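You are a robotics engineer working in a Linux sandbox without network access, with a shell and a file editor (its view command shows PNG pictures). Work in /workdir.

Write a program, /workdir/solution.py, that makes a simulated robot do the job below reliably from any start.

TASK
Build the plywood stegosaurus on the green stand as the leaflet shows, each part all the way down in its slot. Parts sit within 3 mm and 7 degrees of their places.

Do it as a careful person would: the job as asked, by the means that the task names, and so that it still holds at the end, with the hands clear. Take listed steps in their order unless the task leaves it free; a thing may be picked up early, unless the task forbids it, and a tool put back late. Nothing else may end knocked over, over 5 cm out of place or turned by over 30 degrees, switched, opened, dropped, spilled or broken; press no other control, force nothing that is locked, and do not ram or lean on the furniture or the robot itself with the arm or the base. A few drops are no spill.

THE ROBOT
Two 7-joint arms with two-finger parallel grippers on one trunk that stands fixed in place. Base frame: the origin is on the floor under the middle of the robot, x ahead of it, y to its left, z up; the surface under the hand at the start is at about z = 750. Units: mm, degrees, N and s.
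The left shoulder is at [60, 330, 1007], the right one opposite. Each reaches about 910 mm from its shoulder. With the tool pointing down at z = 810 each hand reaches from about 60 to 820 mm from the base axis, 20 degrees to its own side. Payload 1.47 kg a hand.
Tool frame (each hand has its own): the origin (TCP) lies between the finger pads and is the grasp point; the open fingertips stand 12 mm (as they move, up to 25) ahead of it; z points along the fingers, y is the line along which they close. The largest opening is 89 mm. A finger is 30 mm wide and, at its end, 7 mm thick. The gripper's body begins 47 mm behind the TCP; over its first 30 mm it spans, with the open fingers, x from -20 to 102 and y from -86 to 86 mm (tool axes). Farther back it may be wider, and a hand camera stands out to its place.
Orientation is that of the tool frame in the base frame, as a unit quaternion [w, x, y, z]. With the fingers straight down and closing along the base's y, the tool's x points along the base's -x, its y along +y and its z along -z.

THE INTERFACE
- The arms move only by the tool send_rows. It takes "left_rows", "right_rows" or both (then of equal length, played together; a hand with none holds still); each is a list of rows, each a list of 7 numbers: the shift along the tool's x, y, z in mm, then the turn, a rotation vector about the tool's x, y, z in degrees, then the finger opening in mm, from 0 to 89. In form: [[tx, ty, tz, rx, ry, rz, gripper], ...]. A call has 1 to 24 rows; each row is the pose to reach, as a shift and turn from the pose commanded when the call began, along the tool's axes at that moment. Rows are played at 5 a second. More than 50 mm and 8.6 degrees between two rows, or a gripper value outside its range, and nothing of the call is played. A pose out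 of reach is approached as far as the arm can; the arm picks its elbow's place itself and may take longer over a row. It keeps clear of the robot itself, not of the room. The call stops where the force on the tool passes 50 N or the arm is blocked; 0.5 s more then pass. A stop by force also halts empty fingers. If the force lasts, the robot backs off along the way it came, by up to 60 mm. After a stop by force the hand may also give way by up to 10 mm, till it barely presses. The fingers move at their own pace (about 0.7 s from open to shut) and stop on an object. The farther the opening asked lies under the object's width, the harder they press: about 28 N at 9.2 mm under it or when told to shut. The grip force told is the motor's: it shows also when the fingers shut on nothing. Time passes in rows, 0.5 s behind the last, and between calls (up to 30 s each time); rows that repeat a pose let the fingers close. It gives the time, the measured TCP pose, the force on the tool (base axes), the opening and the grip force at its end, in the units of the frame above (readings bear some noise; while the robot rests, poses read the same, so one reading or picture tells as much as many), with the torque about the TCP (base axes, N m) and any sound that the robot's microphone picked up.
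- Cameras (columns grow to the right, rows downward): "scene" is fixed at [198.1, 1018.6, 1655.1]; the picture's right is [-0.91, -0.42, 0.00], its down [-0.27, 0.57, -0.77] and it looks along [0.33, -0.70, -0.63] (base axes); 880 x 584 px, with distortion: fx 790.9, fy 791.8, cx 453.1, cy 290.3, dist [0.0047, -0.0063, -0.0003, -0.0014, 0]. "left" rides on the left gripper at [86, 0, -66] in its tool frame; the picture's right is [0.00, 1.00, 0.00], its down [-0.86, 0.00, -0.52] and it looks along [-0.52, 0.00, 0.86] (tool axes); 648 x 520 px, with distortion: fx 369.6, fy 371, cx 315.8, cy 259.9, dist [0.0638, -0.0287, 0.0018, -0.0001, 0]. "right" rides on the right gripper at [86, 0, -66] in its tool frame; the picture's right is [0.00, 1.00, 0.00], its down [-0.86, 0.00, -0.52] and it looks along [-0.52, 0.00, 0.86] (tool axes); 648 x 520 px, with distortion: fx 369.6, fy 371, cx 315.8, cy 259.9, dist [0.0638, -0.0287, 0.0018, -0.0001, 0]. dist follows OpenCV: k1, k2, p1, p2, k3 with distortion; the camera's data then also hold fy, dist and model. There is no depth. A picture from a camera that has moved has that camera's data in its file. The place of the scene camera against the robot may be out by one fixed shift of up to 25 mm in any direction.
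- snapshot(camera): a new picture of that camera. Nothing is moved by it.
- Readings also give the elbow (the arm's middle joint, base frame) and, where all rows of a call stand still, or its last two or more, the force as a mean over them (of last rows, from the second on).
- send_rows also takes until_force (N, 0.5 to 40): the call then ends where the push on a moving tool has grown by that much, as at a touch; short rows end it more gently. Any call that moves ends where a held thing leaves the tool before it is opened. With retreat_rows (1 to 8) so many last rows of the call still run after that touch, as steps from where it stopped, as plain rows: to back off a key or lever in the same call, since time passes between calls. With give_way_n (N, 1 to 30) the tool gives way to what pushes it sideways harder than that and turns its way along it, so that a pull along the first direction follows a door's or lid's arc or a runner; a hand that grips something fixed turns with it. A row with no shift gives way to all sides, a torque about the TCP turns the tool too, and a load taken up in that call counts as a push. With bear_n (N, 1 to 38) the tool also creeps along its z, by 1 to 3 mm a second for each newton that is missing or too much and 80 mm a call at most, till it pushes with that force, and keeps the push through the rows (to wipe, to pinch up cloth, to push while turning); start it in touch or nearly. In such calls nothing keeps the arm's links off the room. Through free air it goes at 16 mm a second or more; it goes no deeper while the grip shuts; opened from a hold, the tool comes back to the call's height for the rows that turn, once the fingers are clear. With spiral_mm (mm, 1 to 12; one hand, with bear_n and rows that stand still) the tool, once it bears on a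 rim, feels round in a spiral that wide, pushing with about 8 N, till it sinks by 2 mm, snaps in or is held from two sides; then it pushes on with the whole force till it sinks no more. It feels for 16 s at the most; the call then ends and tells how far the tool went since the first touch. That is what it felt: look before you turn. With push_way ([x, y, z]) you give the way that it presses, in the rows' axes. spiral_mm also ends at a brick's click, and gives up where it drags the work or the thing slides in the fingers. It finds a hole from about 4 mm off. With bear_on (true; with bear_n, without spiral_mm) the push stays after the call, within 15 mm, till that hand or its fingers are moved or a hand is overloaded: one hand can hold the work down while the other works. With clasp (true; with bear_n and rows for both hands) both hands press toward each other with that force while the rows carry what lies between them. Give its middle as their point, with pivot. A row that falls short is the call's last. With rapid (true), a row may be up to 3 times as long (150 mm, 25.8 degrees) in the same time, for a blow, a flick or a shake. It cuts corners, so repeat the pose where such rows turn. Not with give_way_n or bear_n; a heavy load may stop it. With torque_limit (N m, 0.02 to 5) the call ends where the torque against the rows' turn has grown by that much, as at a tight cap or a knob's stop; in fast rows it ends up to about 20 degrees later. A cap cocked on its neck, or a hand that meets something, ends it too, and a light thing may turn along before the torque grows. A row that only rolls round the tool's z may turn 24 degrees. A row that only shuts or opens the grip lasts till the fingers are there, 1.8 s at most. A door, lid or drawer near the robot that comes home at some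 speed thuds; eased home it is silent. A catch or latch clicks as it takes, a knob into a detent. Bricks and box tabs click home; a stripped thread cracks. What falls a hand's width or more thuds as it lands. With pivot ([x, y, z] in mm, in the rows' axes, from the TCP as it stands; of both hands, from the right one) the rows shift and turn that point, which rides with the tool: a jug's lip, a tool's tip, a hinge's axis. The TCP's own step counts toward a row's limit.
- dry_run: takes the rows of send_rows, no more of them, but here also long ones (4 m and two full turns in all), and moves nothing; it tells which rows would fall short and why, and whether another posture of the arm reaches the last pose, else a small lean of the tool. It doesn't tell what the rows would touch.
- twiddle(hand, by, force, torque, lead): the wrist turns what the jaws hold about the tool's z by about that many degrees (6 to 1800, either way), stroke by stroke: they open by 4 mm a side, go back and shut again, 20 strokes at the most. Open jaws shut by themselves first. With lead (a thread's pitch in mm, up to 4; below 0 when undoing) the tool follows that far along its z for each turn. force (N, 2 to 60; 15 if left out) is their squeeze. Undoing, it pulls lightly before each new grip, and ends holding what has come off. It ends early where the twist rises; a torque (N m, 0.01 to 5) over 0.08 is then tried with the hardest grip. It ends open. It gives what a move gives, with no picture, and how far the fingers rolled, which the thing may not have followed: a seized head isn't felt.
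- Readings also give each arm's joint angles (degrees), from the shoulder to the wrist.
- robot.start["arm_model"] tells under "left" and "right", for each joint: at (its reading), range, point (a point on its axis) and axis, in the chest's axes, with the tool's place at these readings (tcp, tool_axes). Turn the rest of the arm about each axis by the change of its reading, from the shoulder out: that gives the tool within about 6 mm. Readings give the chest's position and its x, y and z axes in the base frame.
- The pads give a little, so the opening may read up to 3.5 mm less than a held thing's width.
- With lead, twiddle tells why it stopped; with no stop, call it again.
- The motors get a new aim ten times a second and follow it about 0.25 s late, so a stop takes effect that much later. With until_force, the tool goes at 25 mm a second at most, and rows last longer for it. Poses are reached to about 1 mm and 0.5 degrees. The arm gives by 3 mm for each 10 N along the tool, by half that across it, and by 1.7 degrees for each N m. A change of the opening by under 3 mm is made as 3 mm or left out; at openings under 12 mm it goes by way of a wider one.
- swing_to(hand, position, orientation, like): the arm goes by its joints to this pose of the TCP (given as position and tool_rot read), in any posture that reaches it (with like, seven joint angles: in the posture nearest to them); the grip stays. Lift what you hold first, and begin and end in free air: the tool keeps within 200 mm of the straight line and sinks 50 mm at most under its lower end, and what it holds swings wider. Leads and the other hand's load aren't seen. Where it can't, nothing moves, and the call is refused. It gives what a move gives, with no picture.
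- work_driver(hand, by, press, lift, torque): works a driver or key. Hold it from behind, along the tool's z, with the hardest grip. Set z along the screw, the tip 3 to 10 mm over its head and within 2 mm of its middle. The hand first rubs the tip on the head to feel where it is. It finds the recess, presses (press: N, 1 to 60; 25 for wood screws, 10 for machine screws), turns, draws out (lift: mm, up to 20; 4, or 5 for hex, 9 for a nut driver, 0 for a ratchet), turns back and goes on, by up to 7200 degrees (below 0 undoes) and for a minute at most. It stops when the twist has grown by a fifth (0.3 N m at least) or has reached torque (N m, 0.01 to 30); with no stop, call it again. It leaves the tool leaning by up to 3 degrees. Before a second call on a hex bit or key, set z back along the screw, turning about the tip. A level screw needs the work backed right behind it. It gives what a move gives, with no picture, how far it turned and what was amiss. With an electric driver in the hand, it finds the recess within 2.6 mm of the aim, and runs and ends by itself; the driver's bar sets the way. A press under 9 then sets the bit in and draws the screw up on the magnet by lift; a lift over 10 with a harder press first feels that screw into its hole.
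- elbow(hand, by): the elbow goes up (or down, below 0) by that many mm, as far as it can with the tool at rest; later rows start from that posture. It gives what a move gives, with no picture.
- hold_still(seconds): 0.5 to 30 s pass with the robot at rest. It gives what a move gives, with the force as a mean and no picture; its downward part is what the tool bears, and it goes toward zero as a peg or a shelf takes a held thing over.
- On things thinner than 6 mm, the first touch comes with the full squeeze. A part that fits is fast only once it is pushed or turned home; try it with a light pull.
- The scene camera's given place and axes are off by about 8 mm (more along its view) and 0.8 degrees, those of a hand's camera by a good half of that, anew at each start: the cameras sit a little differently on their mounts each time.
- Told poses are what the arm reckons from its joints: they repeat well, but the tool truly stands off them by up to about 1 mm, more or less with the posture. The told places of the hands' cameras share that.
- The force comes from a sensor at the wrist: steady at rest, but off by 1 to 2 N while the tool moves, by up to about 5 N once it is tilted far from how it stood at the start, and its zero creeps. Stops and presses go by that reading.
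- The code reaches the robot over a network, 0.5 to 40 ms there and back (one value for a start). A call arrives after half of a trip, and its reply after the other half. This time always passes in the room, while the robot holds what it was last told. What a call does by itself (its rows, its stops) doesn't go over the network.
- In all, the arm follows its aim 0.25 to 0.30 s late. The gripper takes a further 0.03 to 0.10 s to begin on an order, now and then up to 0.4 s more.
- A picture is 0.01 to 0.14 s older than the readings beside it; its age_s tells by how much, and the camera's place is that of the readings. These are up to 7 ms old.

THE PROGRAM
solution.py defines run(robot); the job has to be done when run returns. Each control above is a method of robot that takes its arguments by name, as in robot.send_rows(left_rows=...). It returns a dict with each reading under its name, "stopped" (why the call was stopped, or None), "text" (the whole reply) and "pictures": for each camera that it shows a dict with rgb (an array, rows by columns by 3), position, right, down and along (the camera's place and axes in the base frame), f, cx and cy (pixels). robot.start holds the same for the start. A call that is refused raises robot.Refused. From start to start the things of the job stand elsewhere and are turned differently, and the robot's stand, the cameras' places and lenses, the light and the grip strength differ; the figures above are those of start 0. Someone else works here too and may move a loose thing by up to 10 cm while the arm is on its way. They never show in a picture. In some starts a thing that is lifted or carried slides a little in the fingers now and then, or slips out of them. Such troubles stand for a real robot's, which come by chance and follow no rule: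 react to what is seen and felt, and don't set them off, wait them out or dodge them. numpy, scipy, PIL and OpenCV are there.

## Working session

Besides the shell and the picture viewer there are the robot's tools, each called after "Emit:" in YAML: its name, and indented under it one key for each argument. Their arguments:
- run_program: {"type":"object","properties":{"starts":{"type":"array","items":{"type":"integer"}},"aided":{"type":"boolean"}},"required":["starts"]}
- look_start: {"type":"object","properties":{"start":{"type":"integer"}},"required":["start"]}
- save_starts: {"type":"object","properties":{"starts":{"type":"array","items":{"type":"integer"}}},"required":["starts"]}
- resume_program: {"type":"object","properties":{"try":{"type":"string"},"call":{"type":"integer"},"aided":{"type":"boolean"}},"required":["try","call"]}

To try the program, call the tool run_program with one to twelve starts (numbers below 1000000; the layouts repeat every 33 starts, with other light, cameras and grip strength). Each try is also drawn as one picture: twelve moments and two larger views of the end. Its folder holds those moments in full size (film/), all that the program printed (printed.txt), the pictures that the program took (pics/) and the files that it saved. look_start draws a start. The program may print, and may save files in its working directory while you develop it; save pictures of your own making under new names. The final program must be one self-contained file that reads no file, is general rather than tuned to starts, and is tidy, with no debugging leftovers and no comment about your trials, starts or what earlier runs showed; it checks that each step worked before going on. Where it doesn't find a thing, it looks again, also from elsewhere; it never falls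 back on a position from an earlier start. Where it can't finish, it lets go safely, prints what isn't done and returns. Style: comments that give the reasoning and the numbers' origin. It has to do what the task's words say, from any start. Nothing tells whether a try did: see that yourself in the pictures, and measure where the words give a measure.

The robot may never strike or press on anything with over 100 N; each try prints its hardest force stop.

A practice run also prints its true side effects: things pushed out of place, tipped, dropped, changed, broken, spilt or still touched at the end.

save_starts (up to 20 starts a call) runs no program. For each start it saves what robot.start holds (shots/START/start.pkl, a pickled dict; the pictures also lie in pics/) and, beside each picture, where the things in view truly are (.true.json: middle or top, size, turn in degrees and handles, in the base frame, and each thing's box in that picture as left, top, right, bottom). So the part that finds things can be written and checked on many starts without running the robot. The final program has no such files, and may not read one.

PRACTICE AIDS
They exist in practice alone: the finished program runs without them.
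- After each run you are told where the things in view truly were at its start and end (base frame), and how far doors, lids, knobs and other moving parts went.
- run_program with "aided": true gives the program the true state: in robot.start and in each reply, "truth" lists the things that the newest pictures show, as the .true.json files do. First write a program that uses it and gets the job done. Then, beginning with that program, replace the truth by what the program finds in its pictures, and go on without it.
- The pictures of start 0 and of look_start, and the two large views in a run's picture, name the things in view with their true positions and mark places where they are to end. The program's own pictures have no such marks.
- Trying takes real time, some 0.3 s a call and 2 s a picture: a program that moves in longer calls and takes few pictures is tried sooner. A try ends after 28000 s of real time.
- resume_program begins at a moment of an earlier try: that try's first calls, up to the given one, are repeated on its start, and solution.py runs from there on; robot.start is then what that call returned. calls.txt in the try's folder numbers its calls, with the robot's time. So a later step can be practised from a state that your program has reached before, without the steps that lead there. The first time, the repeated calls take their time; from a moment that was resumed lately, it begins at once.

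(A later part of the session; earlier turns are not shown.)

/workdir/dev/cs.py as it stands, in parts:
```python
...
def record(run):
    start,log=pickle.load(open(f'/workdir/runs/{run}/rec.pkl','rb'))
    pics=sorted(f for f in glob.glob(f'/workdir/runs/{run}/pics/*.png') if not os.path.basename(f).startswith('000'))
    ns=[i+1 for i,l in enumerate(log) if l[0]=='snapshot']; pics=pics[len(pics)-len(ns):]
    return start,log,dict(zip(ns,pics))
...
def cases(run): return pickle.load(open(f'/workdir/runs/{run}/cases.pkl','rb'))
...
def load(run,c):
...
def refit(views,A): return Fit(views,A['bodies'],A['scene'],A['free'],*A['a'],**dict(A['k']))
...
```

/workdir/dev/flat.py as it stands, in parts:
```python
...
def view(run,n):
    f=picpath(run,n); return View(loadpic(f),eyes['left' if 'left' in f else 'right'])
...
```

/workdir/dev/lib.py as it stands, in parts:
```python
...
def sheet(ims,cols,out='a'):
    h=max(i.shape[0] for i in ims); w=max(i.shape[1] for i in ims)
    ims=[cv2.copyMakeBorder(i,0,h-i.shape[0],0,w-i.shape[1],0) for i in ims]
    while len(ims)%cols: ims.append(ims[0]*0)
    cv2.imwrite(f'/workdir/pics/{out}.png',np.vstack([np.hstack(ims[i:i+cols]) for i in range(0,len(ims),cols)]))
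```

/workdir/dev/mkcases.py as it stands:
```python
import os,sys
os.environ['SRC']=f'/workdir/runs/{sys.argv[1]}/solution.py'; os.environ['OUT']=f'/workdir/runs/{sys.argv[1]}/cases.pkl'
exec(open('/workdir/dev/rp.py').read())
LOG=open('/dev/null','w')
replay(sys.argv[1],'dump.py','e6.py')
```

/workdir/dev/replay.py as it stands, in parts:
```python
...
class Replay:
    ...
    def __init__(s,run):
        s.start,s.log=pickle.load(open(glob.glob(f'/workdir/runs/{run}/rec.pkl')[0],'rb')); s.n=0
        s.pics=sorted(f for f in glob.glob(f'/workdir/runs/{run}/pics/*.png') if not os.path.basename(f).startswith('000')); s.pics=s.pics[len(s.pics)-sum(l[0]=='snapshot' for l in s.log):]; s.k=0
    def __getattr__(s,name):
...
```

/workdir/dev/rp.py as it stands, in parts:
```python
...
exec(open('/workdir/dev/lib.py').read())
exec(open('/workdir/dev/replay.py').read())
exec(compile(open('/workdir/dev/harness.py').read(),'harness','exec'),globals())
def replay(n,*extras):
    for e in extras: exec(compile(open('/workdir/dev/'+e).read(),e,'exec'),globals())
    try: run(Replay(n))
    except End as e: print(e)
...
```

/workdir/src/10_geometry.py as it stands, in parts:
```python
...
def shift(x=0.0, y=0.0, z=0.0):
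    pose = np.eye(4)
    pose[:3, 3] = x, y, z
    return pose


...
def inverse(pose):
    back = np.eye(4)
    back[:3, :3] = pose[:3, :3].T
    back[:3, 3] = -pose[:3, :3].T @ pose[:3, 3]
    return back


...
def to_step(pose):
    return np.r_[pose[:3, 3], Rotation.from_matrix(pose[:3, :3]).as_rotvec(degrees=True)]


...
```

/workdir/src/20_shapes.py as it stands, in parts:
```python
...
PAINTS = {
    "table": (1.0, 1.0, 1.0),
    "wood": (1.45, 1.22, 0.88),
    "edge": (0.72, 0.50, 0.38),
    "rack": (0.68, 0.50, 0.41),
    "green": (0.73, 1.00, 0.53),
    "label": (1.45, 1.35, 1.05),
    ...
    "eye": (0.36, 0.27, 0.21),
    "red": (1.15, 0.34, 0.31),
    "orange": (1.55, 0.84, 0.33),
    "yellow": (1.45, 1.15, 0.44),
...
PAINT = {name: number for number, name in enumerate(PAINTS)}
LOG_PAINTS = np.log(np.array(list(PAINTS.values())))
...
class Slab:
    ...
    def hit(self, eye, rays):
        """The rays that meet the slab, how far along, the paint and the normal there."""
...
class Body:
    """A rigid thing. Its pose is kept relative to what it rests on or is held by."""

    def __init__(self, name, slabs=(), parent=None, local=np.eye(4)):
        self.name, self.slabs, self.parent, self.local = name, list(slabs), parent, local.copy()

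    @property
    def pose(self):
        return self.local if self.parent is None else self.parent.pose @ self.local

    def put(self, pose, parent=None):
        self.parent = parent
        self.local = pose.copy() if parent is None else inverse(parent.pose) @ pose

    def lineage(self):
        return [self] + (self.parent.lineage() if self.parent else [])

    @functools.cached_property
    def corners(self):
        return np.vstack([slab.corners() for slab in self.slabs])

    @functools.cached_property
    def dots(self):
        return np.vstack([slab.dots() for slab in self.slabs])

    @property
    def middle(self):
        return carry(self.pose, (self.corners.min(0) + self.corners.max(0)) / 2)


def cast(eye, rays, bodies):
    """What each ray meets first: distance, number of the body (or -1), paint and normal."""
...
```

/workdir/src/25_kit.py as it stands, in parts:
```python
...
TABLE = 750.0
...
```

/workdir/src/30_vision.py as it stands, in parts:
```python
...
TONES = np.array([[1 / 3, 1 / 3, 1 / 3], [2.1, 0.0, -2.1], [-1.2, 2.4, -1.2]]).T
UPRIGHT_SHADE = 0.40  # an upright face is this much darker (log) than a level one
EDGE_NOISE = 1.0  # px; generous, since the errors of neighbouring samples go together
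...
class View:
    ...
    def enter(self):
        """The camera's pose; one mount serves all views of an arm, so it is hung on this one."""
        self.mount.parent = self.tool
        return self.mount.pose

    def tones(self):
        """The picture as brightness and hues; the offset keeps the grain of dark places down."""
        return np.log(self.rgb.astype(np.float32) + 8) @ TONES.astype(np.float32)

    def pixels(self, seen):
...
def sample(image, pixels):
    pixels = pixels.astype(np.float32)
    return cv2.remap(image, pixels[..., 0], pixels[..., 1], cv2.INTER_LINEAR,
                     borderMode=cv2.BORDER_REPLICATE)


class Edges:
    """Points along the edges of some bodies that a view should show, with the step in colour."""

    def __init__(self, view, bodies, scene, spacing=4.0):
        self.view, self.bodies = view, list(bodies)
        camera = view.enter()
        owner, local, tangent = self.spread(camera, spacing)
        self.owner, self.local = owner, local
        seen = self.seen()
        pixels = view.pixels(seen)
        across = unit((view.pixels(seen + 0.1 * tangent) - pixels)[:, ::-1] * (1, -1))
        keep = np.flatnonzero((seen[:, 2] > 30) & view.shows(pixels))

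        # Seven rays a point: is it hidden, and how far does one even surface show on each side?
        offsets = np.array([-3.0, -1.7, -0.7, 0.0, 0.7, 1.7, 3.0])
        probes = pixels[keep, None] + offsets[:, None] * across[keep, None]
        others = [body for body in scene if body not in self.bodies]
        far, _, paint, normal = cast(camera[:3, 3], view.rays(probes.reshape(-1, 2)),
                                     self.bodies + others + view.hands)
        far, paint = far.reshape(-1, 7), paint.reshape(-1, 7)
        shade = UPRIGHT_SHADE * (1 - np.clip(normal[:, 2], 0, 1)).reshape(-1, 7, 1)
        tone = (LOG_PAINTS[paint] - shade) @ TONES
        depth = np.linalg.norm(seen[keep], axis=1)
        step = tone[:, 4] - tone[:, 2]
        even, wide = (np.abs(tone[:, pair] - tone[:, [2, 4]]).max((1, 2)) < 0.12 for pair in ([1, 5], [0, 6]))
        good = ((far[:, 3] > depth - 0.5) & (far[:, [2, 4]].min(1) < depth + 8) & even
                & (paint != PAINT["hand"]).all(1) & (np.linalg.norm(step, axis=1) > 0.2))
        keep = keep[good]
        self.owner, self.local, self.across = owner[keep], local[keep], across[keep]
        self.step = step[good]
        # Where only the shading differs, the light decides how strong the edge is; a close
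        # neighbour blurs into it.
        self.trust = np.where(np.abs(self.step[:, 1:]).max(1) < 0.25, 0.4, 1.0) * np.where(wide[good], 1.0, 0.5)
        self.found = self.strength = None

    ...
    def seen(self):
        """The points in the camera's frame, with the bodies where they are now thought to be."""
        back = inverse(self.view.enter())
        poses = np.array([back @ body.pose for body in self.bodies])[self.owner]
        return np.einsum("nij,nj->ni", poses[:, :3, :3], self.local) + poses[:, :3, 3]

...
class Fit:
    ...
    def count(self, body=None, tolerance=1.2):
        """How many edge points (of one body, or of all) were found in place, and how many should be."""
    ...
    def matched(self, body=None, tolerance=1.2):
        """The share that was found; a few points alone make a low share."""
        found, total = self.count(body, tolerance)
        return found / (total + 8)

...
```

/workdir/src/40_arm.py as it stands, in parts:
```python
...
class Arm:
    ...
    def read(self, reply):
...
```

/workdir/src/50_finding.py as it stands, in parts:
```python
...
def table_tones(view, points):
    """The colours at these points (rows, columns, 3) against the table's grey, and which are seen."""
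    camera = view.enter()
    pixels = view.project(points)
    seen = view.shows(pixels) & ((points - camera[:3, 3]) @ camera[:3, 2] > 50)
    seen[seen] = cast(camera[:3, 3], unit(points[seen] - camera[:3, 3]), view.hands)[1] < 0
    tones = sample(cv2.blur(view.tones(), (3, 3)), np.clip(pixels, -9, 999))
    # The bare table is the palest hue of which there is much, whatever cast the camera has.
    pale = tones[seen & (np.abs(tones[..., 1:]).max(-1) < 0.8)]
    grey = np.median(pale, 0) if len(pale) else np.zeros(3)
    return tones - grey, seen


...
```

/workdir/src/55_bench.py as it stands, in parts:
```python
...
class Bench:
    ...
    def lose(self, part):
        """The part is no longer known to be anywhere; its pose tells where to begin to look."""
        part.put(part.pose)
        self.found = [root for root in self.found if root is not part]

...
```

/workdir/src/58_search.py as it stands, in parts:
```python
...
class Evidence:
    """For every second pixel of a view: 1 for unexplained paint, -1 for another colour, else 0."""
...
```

View /workdir/pics/a.png

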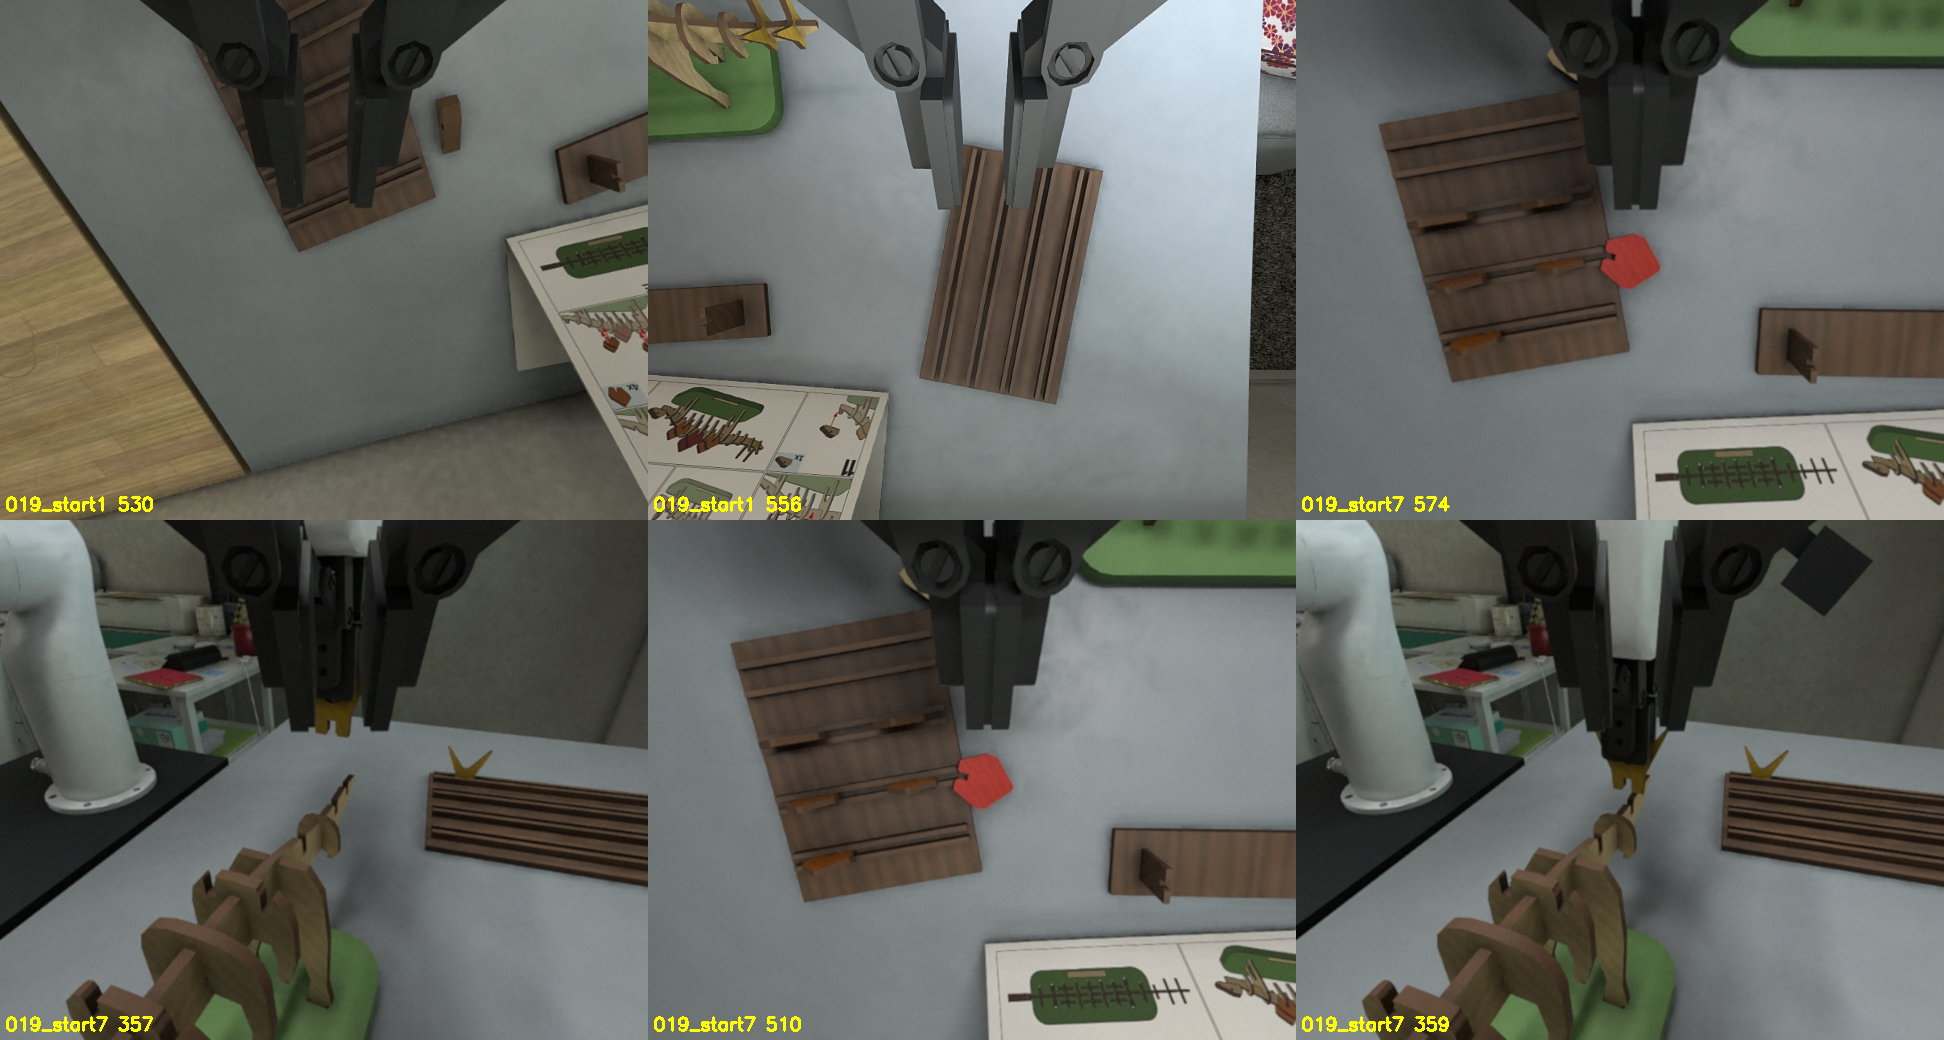

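```bash
cd /workdir && ls runs/019_start1/pics/*.png | wc -l; ls runs/019_start1/pics/*.png | sed -n '1,6p;300,330p' | xargs -n1 basename | tr '\n' ' '; grep -c snapshot runs/019_start1/calls.txt; ls runs/019_start6/pics/*.png | wc -l;  grep -c snapshot runs/019_start6/calls.txt; ls runs/019_start6/pics/*.png | tail -3
```

```text
318
000_left.png 000_right.png 000_scene.png 005_left.png 010_right.png 020_right.png 916_right.png 922_right.png 931_left.png 935_left.png 937_right.png 941_left.png 943_right.png 947_left.png 949_right.png 955_right.png 961_right.png 970_left.png 974_left.png 976_right.png 980_left.png 982_right.png 986_left.png 988_right.png 993_right.png 315
118
115
runs/019_start6/pics/577_right.png
runs/019_start6/pics/581_left.png
runs/019_start6/pics/585_right.png
```

```bash
cd /workdir && sed -i "s|if not os.path.basename(f).startswith('000'))|if not os.path.basename(f).startswith('000')); pics.sort(key=lambda f:int(os.path.basename(f).split('_')[0]))|" dev/cs.py && python3 - <<'E'
s=open('/workdir/dev/replay.py').read()
s=s.replace("startswith('000')); s.pics=","startswith('000')); s.pics.sort(key=lambda f:int(os.path.basename(f).split('_')[0])); s.pics=")
open('/workdir/dev/replay.py','w').write(s)
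E
export OMP_NUM_THREADS=1; (python3 dev/mkcases.py 019_start7 > /tmp/a7.txt 2>&1 &) ; python3 dev/mkcases.py 019_start1 2>&1 | tail -1; sleep 100; tail -1 /tmp/a7.txt; python3 - <<'E'
exec(open('/workdir/dev/cs.py').read())
ims=[]
for r,n in (('019_start1',530),('019_start1',556),('019_start7',574),('019_start7',357),('019_start7',510),('019_start7',359)):
    start,log,pics=record(r); n=max(k for k in pics if k<=n)
    im=cv2.imread(pics[n])[::-1,::-1].copy(); cv2.putText(im,f'{r} {n}',(5,510),0,.6,(0,255,255),2); ims.append(im)
sheet(ims,3)
E
```

```text
real 328 cpu 323
```

View /workdir/pics/a.png

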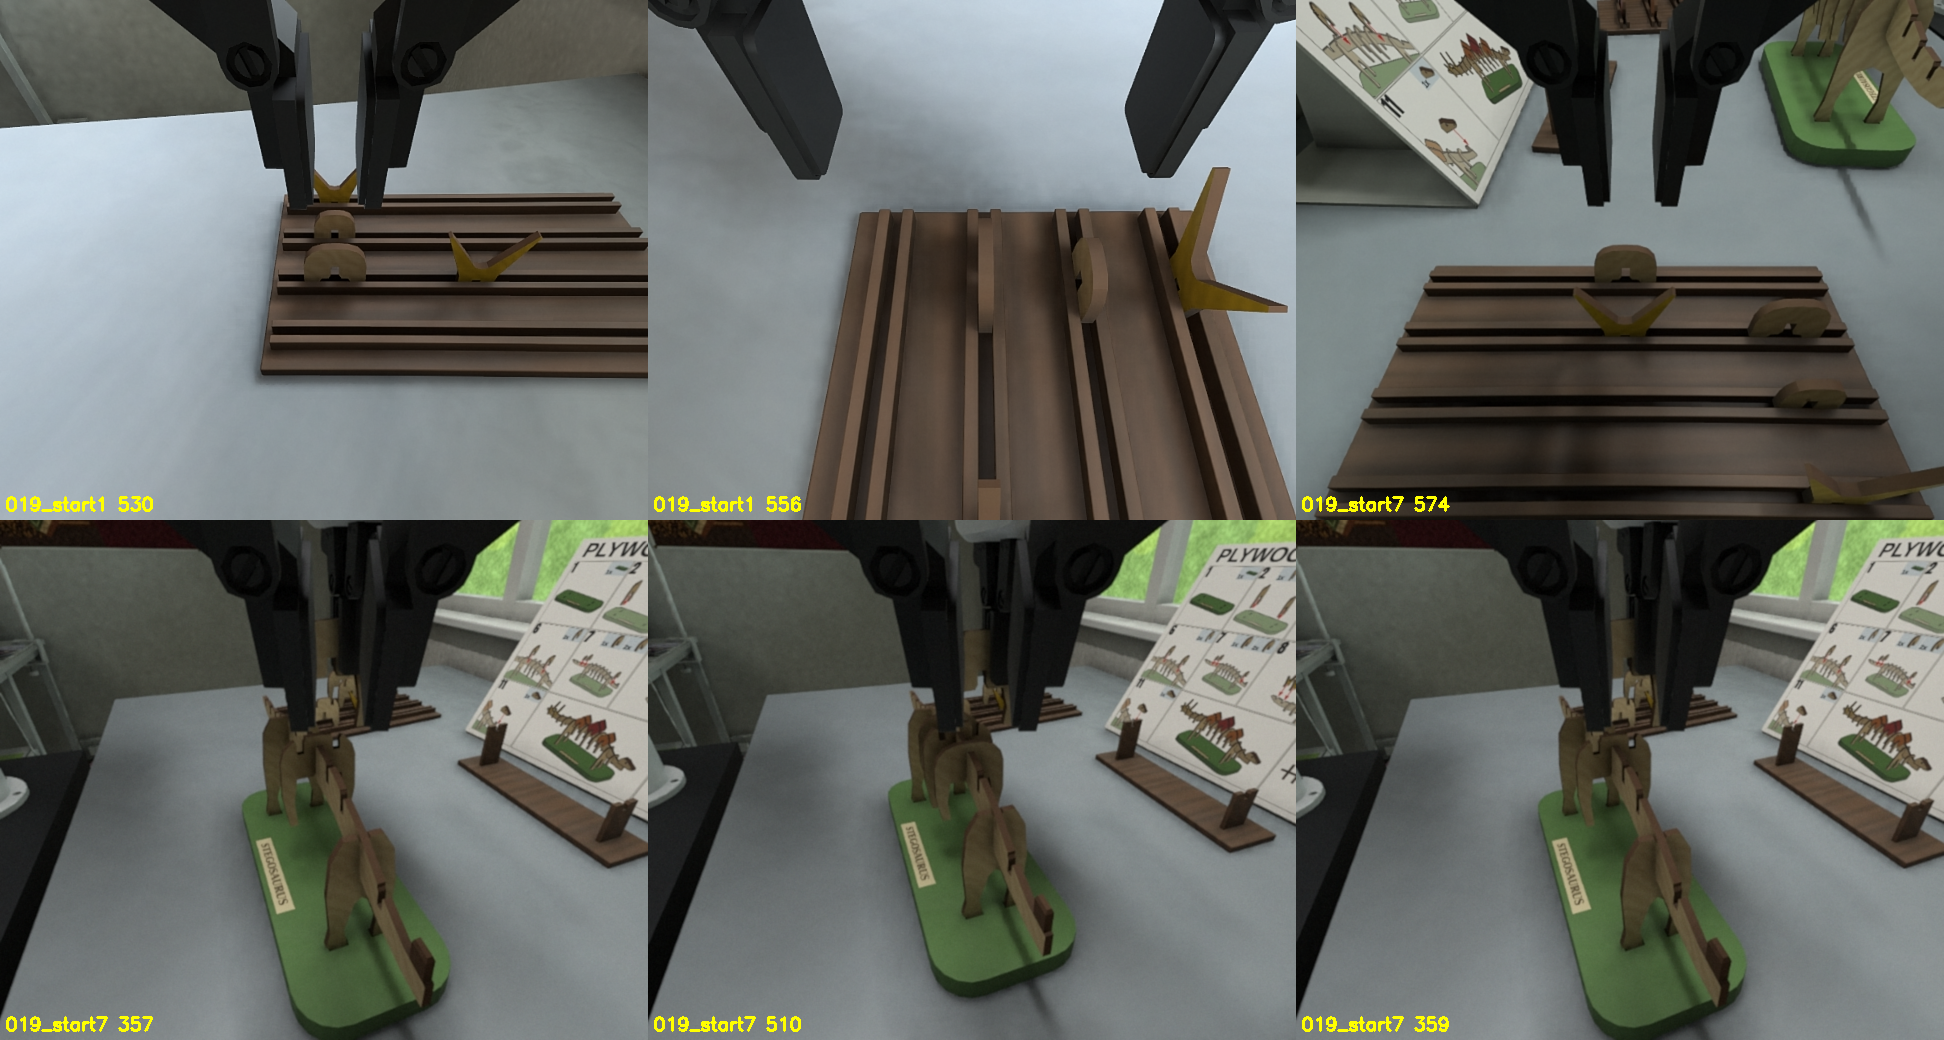

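```bash
cd /workdir && cat /tmp/a7.txt; cat > /tmp/v2.py <<'E'
exec(open('/workdir/dev/cs.py').read())
names=list(PAINTS); rows=[]
for r in ('019_start1','019_start6','019_start7'):
    cs=[c for c in cases(r) if c['who'] in('sight','set_in')]
    for c in cs[::2]:
        b,views,A=load(r,c)
        for v in views[:1]:
            cam=v.enter(); px=np.mgrid[10:640:4,10:510:4].reshape(2,-1).T.astype(float)
            scene=b.things
            far,owner,paint,normal=cast(cam[:3,3],v.rays(px),scene+v.hands)
            t=sample(cv2.blur(v.tones(),(3,3)),px[None])[0]
            rays=v.rays(px); hit=cam[:3,3]+rays*((TABLE-cam[2,3])/np.minimum(rays[:,2],-1e-3))[:,None]
            tab=(owner<0)&(hit[:,0]>330)&(hit[:,0]<740)&(abs(hit[:,1]-80)<450)
            ref=np.median(t[tab],0); res=t-ref-LOG_PAINTS[paint]@TONES
            s=f"{r[-1]} {c['who']:6} {c['n']:4} {v.side[0]} tab {ref[0]:.1f}"
            for p in('wood','edge','rack','green'):
                for nm,m in(('L',normal[:,2]>.8),('U',abs(normal[:,2])<.2)):
                    k=(paint==PAINT[p])&m&(owner>=0)
                    if k.sum()>15: q=np.median(res[k],0); s+=f' |{p[0]}{nm} {q[0]:5.2f}'+(f' {q[1]:.1f} {q[2]:.1f}' if p!='green' else '')
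            print(s)
E
python3 /tmp/v2.py
```

```text
1 sight   144 l tab 4.9 |wU -0.75 0.2 0.0 |eL -0.06 -0.2 0.1 |eU -0.46 -0.3 0.1 |rL -0.30 -0.1 0.1 |rU -1.26 0.3 0.1
1 sight   196 l tab 4.9 |wU -0.61 0.0 -0.0 |eL  0.11 -0.4 0.1 |eU -0.23 -0.4 0.1 |rL -0.15 -0.2 0.1 |rU -1.01 0.2 0.1
1 sight   243 l tab 4.7 |wU -0.51 0.1 -0.0 |eL  0.02 -0.3 0.1 |eU -0.46 -0.1 0.1 |rL -0.05 -0.3 0.1 |rU -0.64 -0.0 0.1
1 sight   292 l tab 4.9 |wU -0.57 0.1 -0.0 |eL  0.13 -0.4 0.1 |eU -0.25 -0.4 0.1 |rL -0.08 -0.2 0.1 |rU -1.00 0.2 0.1
1 sight   331 l tab 4.8 |wU -0.56 -0.0 -0.0 |eL  0.16 -0.4 0.1 |eU -0.23 -0.4 0.1 |rL -0.08 -0.2 0.1 |rU -0.90 0.2 0.1
1 sight   372 l tab 5.1 |wU -0.91 0.2 -0.0 |eL -0.06 -0.2 0.1 |eU -0.51 -0.3 0.1 |rL -0.22 -0.2 0.1 |rU -1.34 0.4 0.1
1 sight   410 l tab 5.1 |wU -0.78 0.1 -0.0 |eL  0.02 -0.3 0.1 |rL -0.03 -0.3 0.1 |rU -1.08 0.3 0.1
1 sight   451 l tab 5.0 |wU -0.84 0.2 -0.0 |eL  0.00 -0.3 0.1 |rL -0.07 -0.2 0.1 |rU -1.17 0.3 0.1
1 sight   489 l tab 4.9 |wU -0.81 0.1 -0.0 |eL  0.07 -0.3 0.1 |rL -0.01 -0.2 0.1 |rU -1.05 0.2 0.1
1 sight   530 l tab 5.1 |wU -1.06 0.2 -0.0 |eL -0.02 -0.2 0.1 |rL -0.01 -0.3 0.1 |rU -1.24 0.3 0.1
1 sight   614 l tab 5.1 |wU -1.16 0.3 -0.0 |eL -0.11 -0.3 0.1 |rL -0.09 -0.3 0.1 |rU -1.31 0.3 0.1
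1 sight   652 l tab 4.9 |rL -0.03 -0.2 0.1 |rU -1.19 0.3 0.1
1 sight   743 l tab 5.2 |rL -0.08 -0.3 0.1 |rU -1.44 0.4 0.1
1 sight   780 r tab 4.8 |eL -0.10 -0.2 0.1 |eU -0.52 -0.2 0.1 |rL -0.32 -0.2 0.1 |rU -0.81 -0.0 0.1
1 sight   819 r tab 4.7 |wU -0.97 -0.1 -0.0 |eL  0.06 -0.2 0.1 |eU -0.51 -0.3 0.1 |rL -0.09 -0.2 0.1 |rU -0.84 0.1 0.1
1 sight   857 r tab 4.7 |wU -1.07 -0.1 -0.1 |eL  0.06 -0.2 0.1 |eU -0.38 -0.3 0.1 |rL -0.11 -0.3 0.1 |rU -0.89 0.0 0.1
1 sight   895 r tab 4.8 |eL -0.04 -0.2 0.1 |eU -0.60 -0.2 0.1 |rL -0.29 -0.2 0.1 |rU -0.88 0.0 0.1
1 sight   933 r tab 4.8 |wU -1.10 -0.1 -0.1 |eL -0.00 -0.2 0.1 |eU -0.52 -0.3 0.1 |rL -0.14 -0.3 0.1 |rU -0.92 0.1 0.1
1 sight   971 r tab 4.8 |wU -0.32 0.0 -0.0 |eL  0.08 -0.3 0.1 |eU -0.32 -0.1 0.1 |rL -0.15 -0.2 0.1 |rU -0.76 0.1 0.1 |gL  0.05 |gU -0.78
6 sight   108 l tab 4.9 |wU -0.79 0.2 0.0 |eL -0.08 -0.2 0.1 |eU -0.80 0.0 0.1 |rL -0.34 -0.1 0.1 |rU -1.15 0.3 0.1
6 sight   146 l tab 4.8 |wU -0.60 0.0 -0.0 |eL  0.17 -0.3 0.1 |eU -0.17 -0.5 0.1 |rL -0.13 -0.2 0.1 |rU -0.71 0.1 0.1
6 sight   188 l tab 4.6 |wU -0.44 0.0 -0.0 |eL  0.04 -0.3 0.1 |eU -0.48 -0.0 0.1 |rL -0.10 -0.2 0.1 |rU -0.55 0.0 0.1
6 sight   230 l tab 4.8 |wU -0.59 0.1 -0.0 |eL  0.12 -0.4 0.1 |eU -0.14 -0.4 0.1 |rL -0.11 -0.2 0.1 |rU -0.95 0.2 0.1
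6 sight   270 l tab 4.7 |wU -0.54 -0.0 -0.0 |eL  0.17 -0.4 0.1 |eU -0.13 -0.5 0.1 |rL -0.12 -0.1 0.1 |rU -0.84 0.1 0.1
6 sight   311 l tab 5.1 |wU -0.95 0.3 0.0 |eL -0.10 -0.2 0.1 |eU -0.49 -0.3 0.1 |rL -0.33 -0.1 0.1 |rU -1.14 0.2 0.1
6 sight   349 l tab 4.9 |wU -0.76 0.1 -0.0 |eL  0.01 -0.3 0.1 |eU -0.46 -0.3 0.2 |rL -0.05 -0.3 0.1 |rU -1.06 0.2 0.1
6 sight   390 l tab 4.9 |wU -0.87 0.2 -0.0 |eL -0.04 -0.2 0.1 |rL -0.18 -0.1 0.1 |rU -1.11 0.2 0.1
```

```bash
cd /workdir && cat > /tmp/v3.py <<'E'
exec(open('/workdir/dev/cs.py').read())
ims=[]
for r,k in (('019_start0',0),('019_start2',0),('019_start3',0),('019_start1',-1)):
    c=[c for c in cases(r) if c['who']=='seek'][k]; b,views,A=load(r,c); part=A['part']; b.lose(part)
    print(r,c['n'],A['spot'],len(views))
    for v in views:
        e=Evidence(v,part.slabs[0].face,b.obstacles); im=v.rgb[:,:,::-1].copy()
        m=cv2.resize((e.score>0).astype(np.uint8),None,fx=2,fy=2,interpolation=0)
        cs,_=cv2.findContours(cv2.dilate(m,np.ones((5,5))),cv2.RETR_LIST,1); cv2.drawContours(im,cs,-1,(255,0,255),1)
        ims.append(cv2.resize(im[::-1,::-1],None,fx=.72,fy=.72,interpolation=cv2.INTER_AREA))
sheet(ims,4)
E
python3 /tmp/v3.py
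```

```text
019_start0 29 [ 535.58 -267.15  775.  ] 4
019_start2 30 [ 498.43 -214.77  775.  ] 4
019_start3 30 [ 592.22 -272.75  775.  ] 4
019_start1 1421 [ 600.86 -176.73  775.  ] 4
```

View /workdir/pics/a.png

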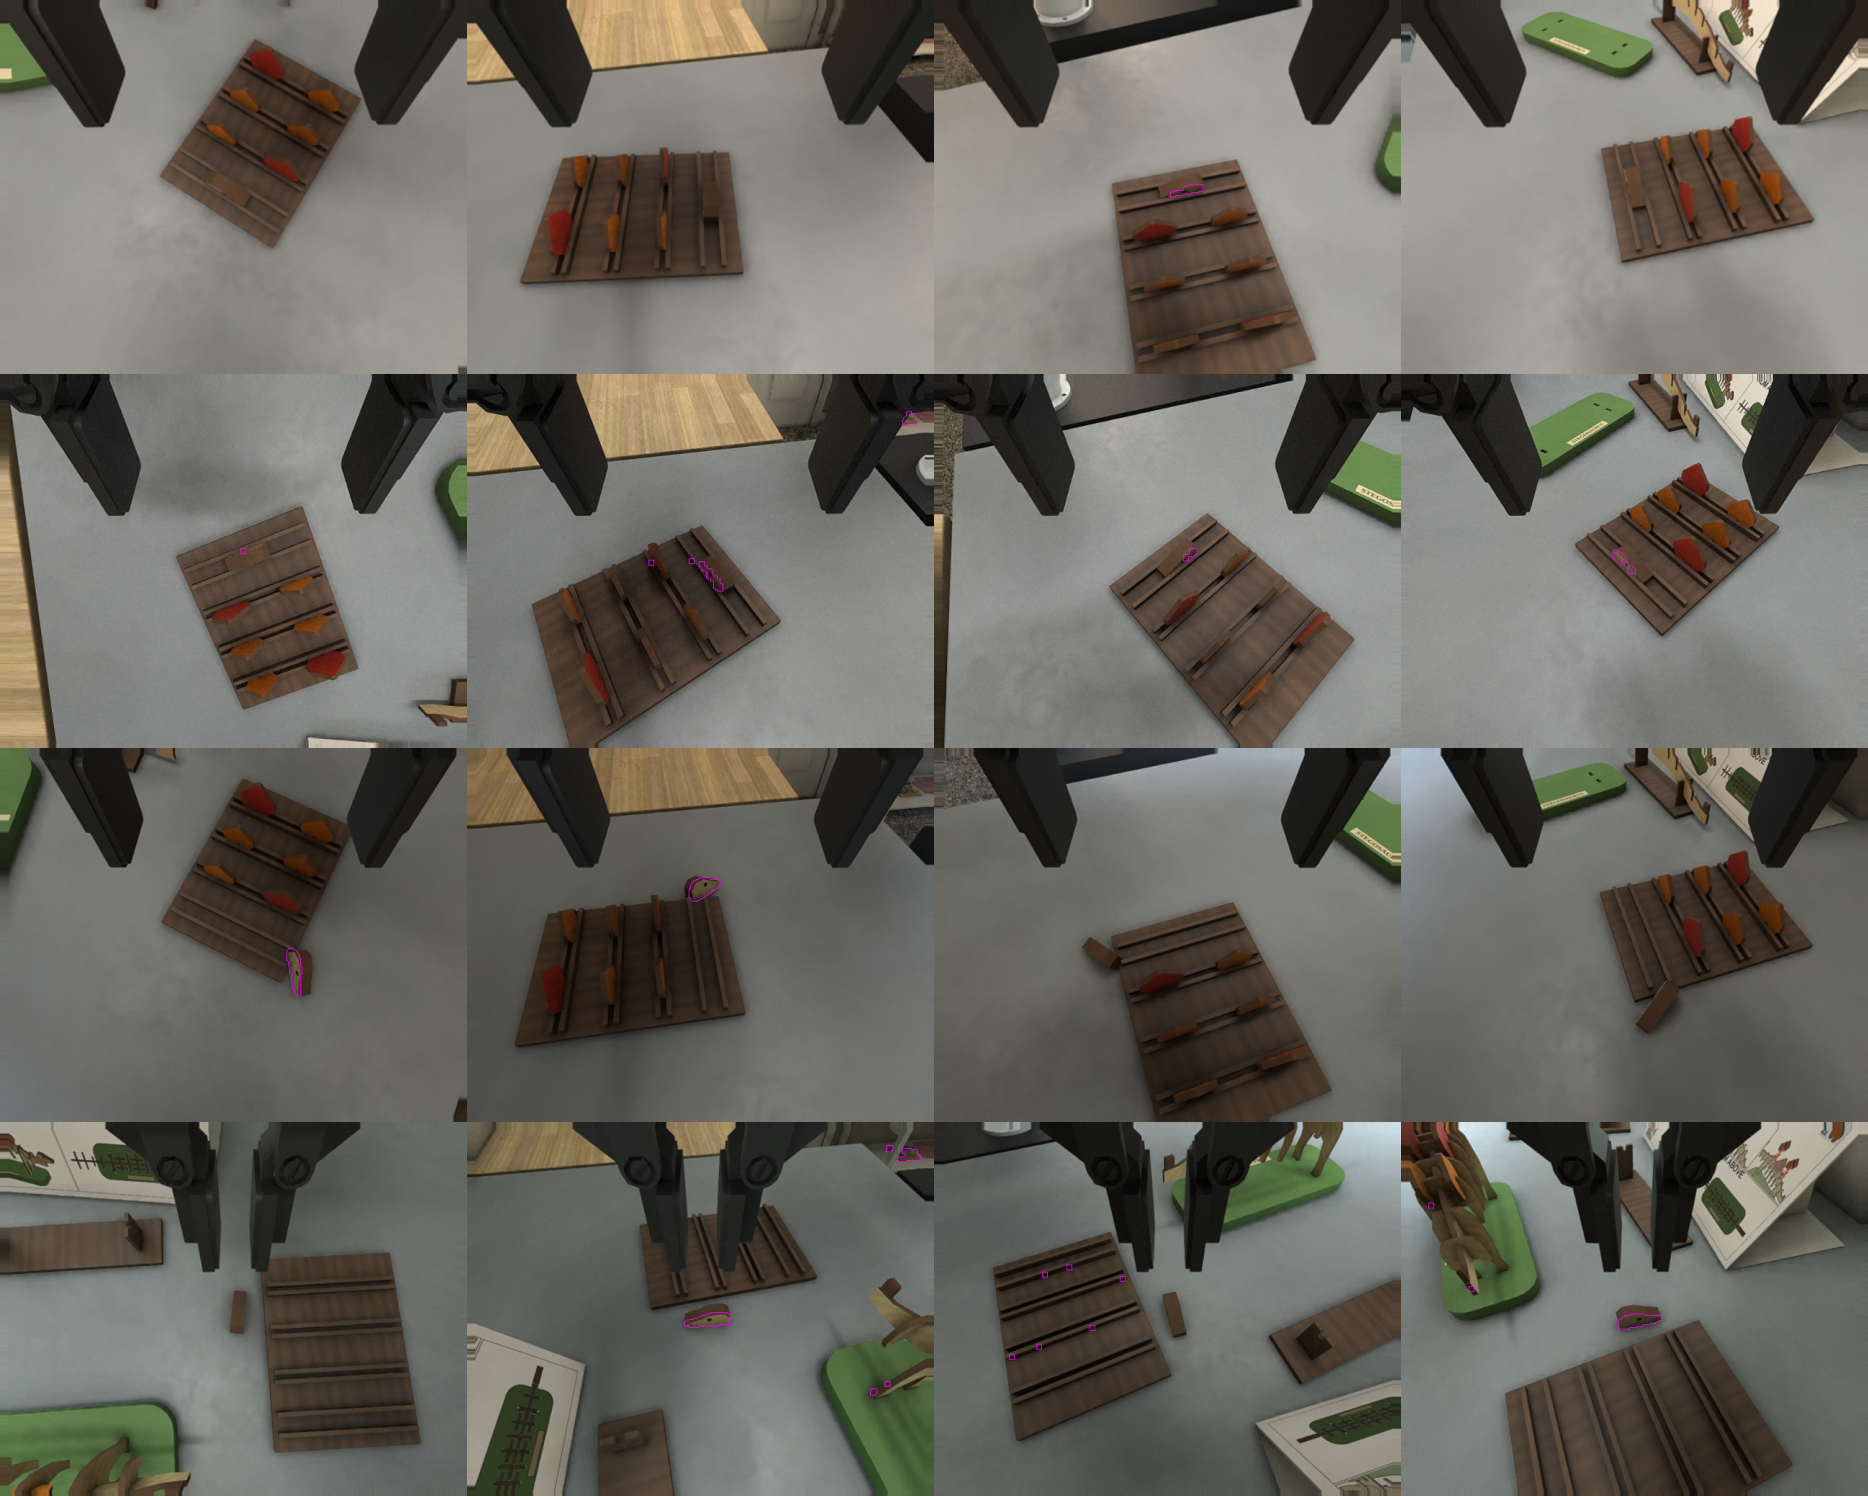

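```bash
cd /workdir && cat /tmp/a7.txt; cat > /tmp/v2.py <<'E'
exec(open('/workdir/dev/cs.py').read())
import collections
names=list(PAINTS)
for r in ('019_start0','019_start1','019_start2','019_start3','019_start6','019_start7'):
    D=collections.defaultdict(list)
    cs=[c for c in cases(r) if c['who'] in('sight','set_in','calibrate','seek')]
    for c in cs[::3] if len(cs)>20 else cs:
        b,views,A=load(r,c)
        for v in views[:4]:
            cam=v.enter(); px=np.mgrid[10:640:4,10:510:4].reshape(2,-1).T.astype(float)
            scene=b.things; rays=v.rays(px)
            far,owner,paint,normal=cast(cam[:3,3],rays,scene+v.hands)
            t=sample(cv2.blur(v.tones(),(3,3)),px[None])[0]
            hit=cam[:3,3]+rays*((TABLE-cam[2,3])/np.minimum(rays[:,2],-1e-3))[:,None]
            tab=(owner<0)&(hit[:,0]>330)&(hit[:,0]<740)&(abs(hit[:,1]-80)<450)
            ref=np.median(t[tab],0); res=t-ref
            D['table',v.side].append(ref)
            for p in('wood','edge','rack','green','red','orange','yellow'):
                for nm,m in(('L',normal[:,2]>.8),('U',abs(normal[:,2])<.2)):
                    k=(paint==PAINT[p])&m&(owner>=0)
                    if k.sum()>15: D[p,nm].append(np.median(res[k],0))
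    print(r,' | '.join(f'{k[0][:3]}{k[1][0]} '+' '.join('%.2f'%x for x in np.median(v,0)) for k,v in sorted(D.items())))
print({k:np.round(LOG_PAINTS[PAINT[k]]@TONES,2).tolist() for k in PAINT})
E
python3 /tmp/v2.py
```

```text
the foreleg slipped out of the fingers; trying again
the plain rib doesn't show in the hand; trying again
the plain rib doesn't show in the hand; trying again
the plain rib can't be handed over as it is held; trying again
the short rib doesn't show in the hand; trying again
the wide ring isn't where it should be; trying again
the wide ring slipped out of the fingers; trying again
the wide ring can't be found; trying again
the wide ring can't be found; trying again
the wide ring can't be found; trying again
the wide ring can't be found; trying again
the wide ring can't be found; trying again
the wide ring can't be found; trying again
the wide ring can't be found; trying again
the wide ring is not in its place
the large plate slipped out of the fingers; trying again
the large plate can't be found; trying again
the large plate doesn't go into its slot; trying again
real 455 cpu 447
019_start0 edgL -0.60 1.07 -0.01 | edgU -1.01 1.15 -0.01 | greL -0.32 0.53 0.84 | greU -0.87 0.55 0.77 | oraU -1.02 2.96 0.29 | racL -0.80 0.74 -0.06 | racU -1.24 0.97 -0.04 | redU -1.18 2.61 -0.92 | tabl 5.12 0.22 0.01 | tabr 5.03 0.10 0.03 | wooU -0.15 1.02 0.15
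019_start1 edgL -0.70 1.07 -0.03 | edgU -0.95 1.08 0.05 | greL -0.39 0.51 0.80 | greU -0.78 0.45 0.82 | oraU -1.07 2.57 0.23 | racL -0.68 0.77 -0.06 | racU -1.28 0.98 -0.02 | redU -1.05 1.90 -0.64 | tabl 4.93 -0.12 0.05 | tabr 4.87 -0.04 0.09 | wooU -0.64 1.13 0.20 | yelU -0.97 2.52 0.82
019_start2 edgL -0.62 1.07 -0.03 | edgU -0.96 1.17 -0.03 | greL -0.31 0.52 0.85 | greU -1.14 0.53 0.80 | oraU -1.01 2.93 0.29 | racL -0.66 0.76 -0.06 | racU -1.32 0.99 -0.04 | redU -1.11 2.44 -0.79 | tabl 5.09 0.03 0.04 | tabr 5.01 0.01 0.04 | wooU -0.19 1.06 0.16
019_start3 edgL -0.66 1.05 -0.01 | edgU -1.19 1.25 0.00 | greL -0.24 0.49 0.85 | greU -1.12 0.50 0.82 | oraU -1.09 3.11 0.36 | racL -0.86 0.82 -0.06 | racU -1.40 1.01 -0.04 | redU -1.20 2.71 -0.99 | tabl 4.98 -0.15 0.04 | tabr 4.78 0.06 0.04 | wooU -0.47 1.06 0.15 | yelU -0.93 2.47 0.78
019_start6 edgL -0.64 0.99 -0.02 | edgU -0.90 1.05 0.04 | greL -0.34 0.46 0.82 | greU -0.79 0.43 0.78 | oraU -1.04 2.17 0.06 | racL -0.76 0.81 -0.05 | racU -1.24 1.00 -0.02 | redU -1.16 2.56 -0.80 | tabl 4.70 -0.09 0.07 | tabr 4.88 -0.04 0.12 | wooU -0.49 1.11 0.20 | yelU -0.93 2.66 0.82
019_start7 edgL -0.64 1.04 -0.03 | edgU -1.16 1.13 0.07 | greL -0.36 0.51 0.78 | greU -1.05 0.41 0.76 | oraU -1.15 2.81 0.27 | racL -0.69 0.87 -0.05 | racU -1.36 1.02 -0.03 | redU -1.27 2.13 -0.84 | tabl 4.95 -0.16 0.08 | tabr 4.95 -0.11 0.04 | wooL 0.23 0.87 0.13 | wooU -0.69 1.07 0.20 | yelU -1.01 2.75 0.95
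{'table': [0.0, 0.0, 0.0], 'wood': [0.15, 1.05, 0.18], 'edge': [-0.66, 1.34, -0.11], 'rack': [-0.66, 1.06, -0.13], 'green': [-0.32, 0.67, 1.14], 'label': [0.24, 0.68, 0.22], 'paper': [0.62, 0.34, 0.07], 'hole': [-1.5, 0.42, 0.82], 'eye': [-1.3, 1.13, -0.04], 'red': [-0.7, 2.75, -1.35], 'orange': [-0.28, 3.25, 0.39], 'yellow': [-0.1, 2.5, 0.87], 'hand': [-1.39, 0.0, -0.0]}
```

```bash
cd /workdir && cp -r src /tmp/src_019 && cat > dev/evalfit.py <<'E'
"""re-run recorded fits; per caller statistics of the matched share, in place and with the part 12 mm off"""
exec(open('/workdir/dev/cs.py').read())
import collections
D=collections.defaultdict(list); t0=time.time()
for r in sys.argv[1:]:
    for c in cases(r):
        if c['who'] not in('sight','set_in','check','fit_held','recheck'): continue
        if c['who'] in('check','fit_held') and c['n']%3: continue
        b,views,A=load(r,c)
        if not views or any(v.side and (v.hands and False) for v in views): continue
        f=refit(views,A); part=f.frames[-1]
        m=f.matched(tolerance=1.8) if c['who']=='check' else f.matched(part)
        n=f.count(part)[1]; step=to_step(inverse(f.before[-1])@part.local)
        D[c['who']].append((m,r[-1]+':'+str(c['n']),part.name,n))
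        if c['who'] in('sight','set_in','check'):
            b,views,A=load(r,c); part=list(A['free'])[-1]; part.local=part.local@(shift(22,0,0) if c['who']!='check' else shift(20,25,0)); f=refit(views,A)
            D[c['who']+' off'].append((-(f.matched(tolerance=1.8) if c['who']=='check' else f.matched(part)),r[-1]+':'+str(c['n']),part.name,n))
for k,v in sorted(D.items()):
    v.sort(); print(k,len(v),np.abs(np.percentile([x[0] for x in v],[5,25,50,75])),' '.join(f'{abs(x[0]):.2f}@{x[1]}/{x[2][:7]}/{x[3]:.0f}' for x in v[:5]))
print(time.time()-t0)
E
python3 - <<'E'
s=open('/workdir/src/20_shapes.py').read()
for a,b in (('(1.45, 1.22, 0.88)','(1.52, 1.28, 0.94)'),('(0.72, 0.50, 0.38)','(0.68, 0.52, 0.41)'),('(0.68, 0.50, 0.41)','(0.60, 0.48, 0.40)'),('(0.73, 1.00, 0.53)','(0.72, 0.90, 0.57)'),('(1.15, 0.34, 0.31)','(1.30, 0.52, 0.42)'),('(1.55, 0.84, 0.33)','(1.40, 0.80, 0.37)')):
    assert a in s; s=s.replace(a,b)
open('/workdir/src/20_shapes.py','w').write(s)
s=open('/workdir/src/30_vision.py').read()
s=s.replace("UPRIGHT_SHADE = 0.40  # an upright face is this much darker (log) than a level one","""UPRIGHT_SHADE = 0.65  # an upright face is this much darker (log) than a level one ...
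SHADE_RANGE = 0.5  # ... give or take this, by where the light comes from""")
s=s.replace('''    def tones(self):
        """The picture as brightness and hues; the offset keeps the grain of dark places down."""
        return np.log(self.rgb.astype(np.float32) + 8) @ TONES.astype(np.float32)
''','''    @functools.cached_property
    def tones(self):
        """The picture as brightness and hues; the offset keeps the grain of dark places down."""
        return cv2.blur(np.log(self.rgb.astype(np.float32) + 8) @ TONES.astype(np.float32), (3, 3))
''')
old=s[s.index("        far, _, paint, normal = cast(camera[:3, 3], view.rays(probes"):s.index("        self.found = self.strength = None")]
new='''        far, met, paint, normal = cast(camera[:3, 3], view.rays(probes.reshape(-1, 2)),
                                       self.bodies + others + view.hands)
        far, met, paint, upright = (a.reshape(-1, 7) for a in (far, met, paint, 1 - np.clip(normal[:, 2], 0, 1)))
        tone = (LOG_PAINTS[paint] - UPRIGHT_SHADE * upright[..., None]) @ TONES
        even, wide = (np.abs(tone[:, pair] - tone[:, [2, 4]]).max((1, 2)) < 0.12 for pair in ([1, 5], [0, 6]))
        depth = np.linalg.norm(seen[keep], axis=1)
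        good = ((far[:, 3] > depth - 0.5) & (far[:, [2, 4]].min(1) < depth + 8) & even
                & (paint != PAINT["hand"]).all(1))
        sides = np.flatnonzero(good)[:, None], np.where(wide[good, None], (0, 6), (1, 5))
        surfaces = (met * len(PAINTS) + paint) * 3 + np.rint(2 * upright)
        step = np.diff(lit_as_seen(view, tone[sides], probes[sides], surfaces[sides]), axis=1)[:, 0]
        clear = np.linalg.norm(step, axis=1) > 0.22
        keep, self.step = keep[good][clear], step[clear]
        self.owner, self.local, self.across = owner[keep], local[keep], across[keep]
        # A faint edge may be lost in a shadow, and a close neighbour blurs into it.
        self.trust = np.minimum(np.linalg.norm(self.step, axis=1) / 0.6, 1) * np.where(wide[good][clear], 1, 0.5)
'''
s=s.replace(old,new)
s=s.replace('''class Edges:
''','''def lit_as_seen(view, tones, pixels, surfaces):
    """Expected tones, with each surface as bright as the picture shows most of it to be.

    In the shade, plywood may be lighter or darker than its rim or the rack behind it.
    """
    if tones.size:
        excess = sample(view.tones, pixels)[..., 0] - tones[..., 0]
        excess -= np.median(excess)
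        for surface in np.unique(surfaces):
            on = surfaces == surface
            tones[on, 0] += np.clip(np.median(excess[on]), -SHADE_RANGE, SHADE_RANGE) * on.sum() / (on.sum() + 1)
    return tones


class Edges:
''')
open('/workdir/src/30_vision.py','w').write(s)
import re
for f in('50_finding','58_search'):
    s=open(f'/workdir/src/{f}.py').read(); s=s.replace("cv2.blur(view.tones(), (3, 3))","view.tones"); open(f'/workdir/src/{f}.py','w').write(s)
E
export OMP_NUM_THREADS=1; cat /tmp/src_019/*.py > /tmp/old.py; (SRC=/tmp/old.py python3 dev/evalfit.py 019_start1 019_start6 019_start7 > /tmp/old.txt 2>&1 &); python3 dev/evalfit.py 019_start1 019_start6 019_start7; sleep 5; cat /tmp/old.txt
```

```text
Traceback (most recent call last):
  File "/workdir/dev/evalfit.py", line 12, in <module>
    m=f.matched(tolerance=1.8) if c['who']=='check' else f.matched(part)
                                                         ~~~~~~~~~^^^^^^
  File "/tmp/old.py", line 645, in matched
    found, total = self.count(body, tolerance)
                   ~~~~~~~~~~^^^^^^^^^^^^^^^^^
  File "/tmp/old.py", line 638, in count
    weight = edges.trust * (edges.owner == edges.bodies.index(body) if body else 1)
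                                           ~~~~~~~~~~~~~~~~~~^^^^^^
ValueError: <__main__.Body object at 0x7fe097ad7310> is not in listTraceback (most recent call last):
  File "/workdir/dev/evalfit.py", line 12, in <module>
    m=f.matched(tolerance=1.8) if c['who']=='check' else f.matched(part)
                                                         ~~~~~~~~~^^^^^^
  File "/workdir/src/30_vision.py", line 236, in matched
    found, total = self.count(body, tolerance)
                   ~~~~~~~~~~^^^^^^^^^^^^^^^^^
  File "/workdir/src/30_vision.py", line 229, in count
    weight = edges.trust * (edges.owner == edges.bodies.index(body) if body else 1)
                                           ~~~~~~~~~~~~~~~~~~^^^^^^
ValueError: <__main__.Body object at 0x7f08c98ef3f0> is not in list
```

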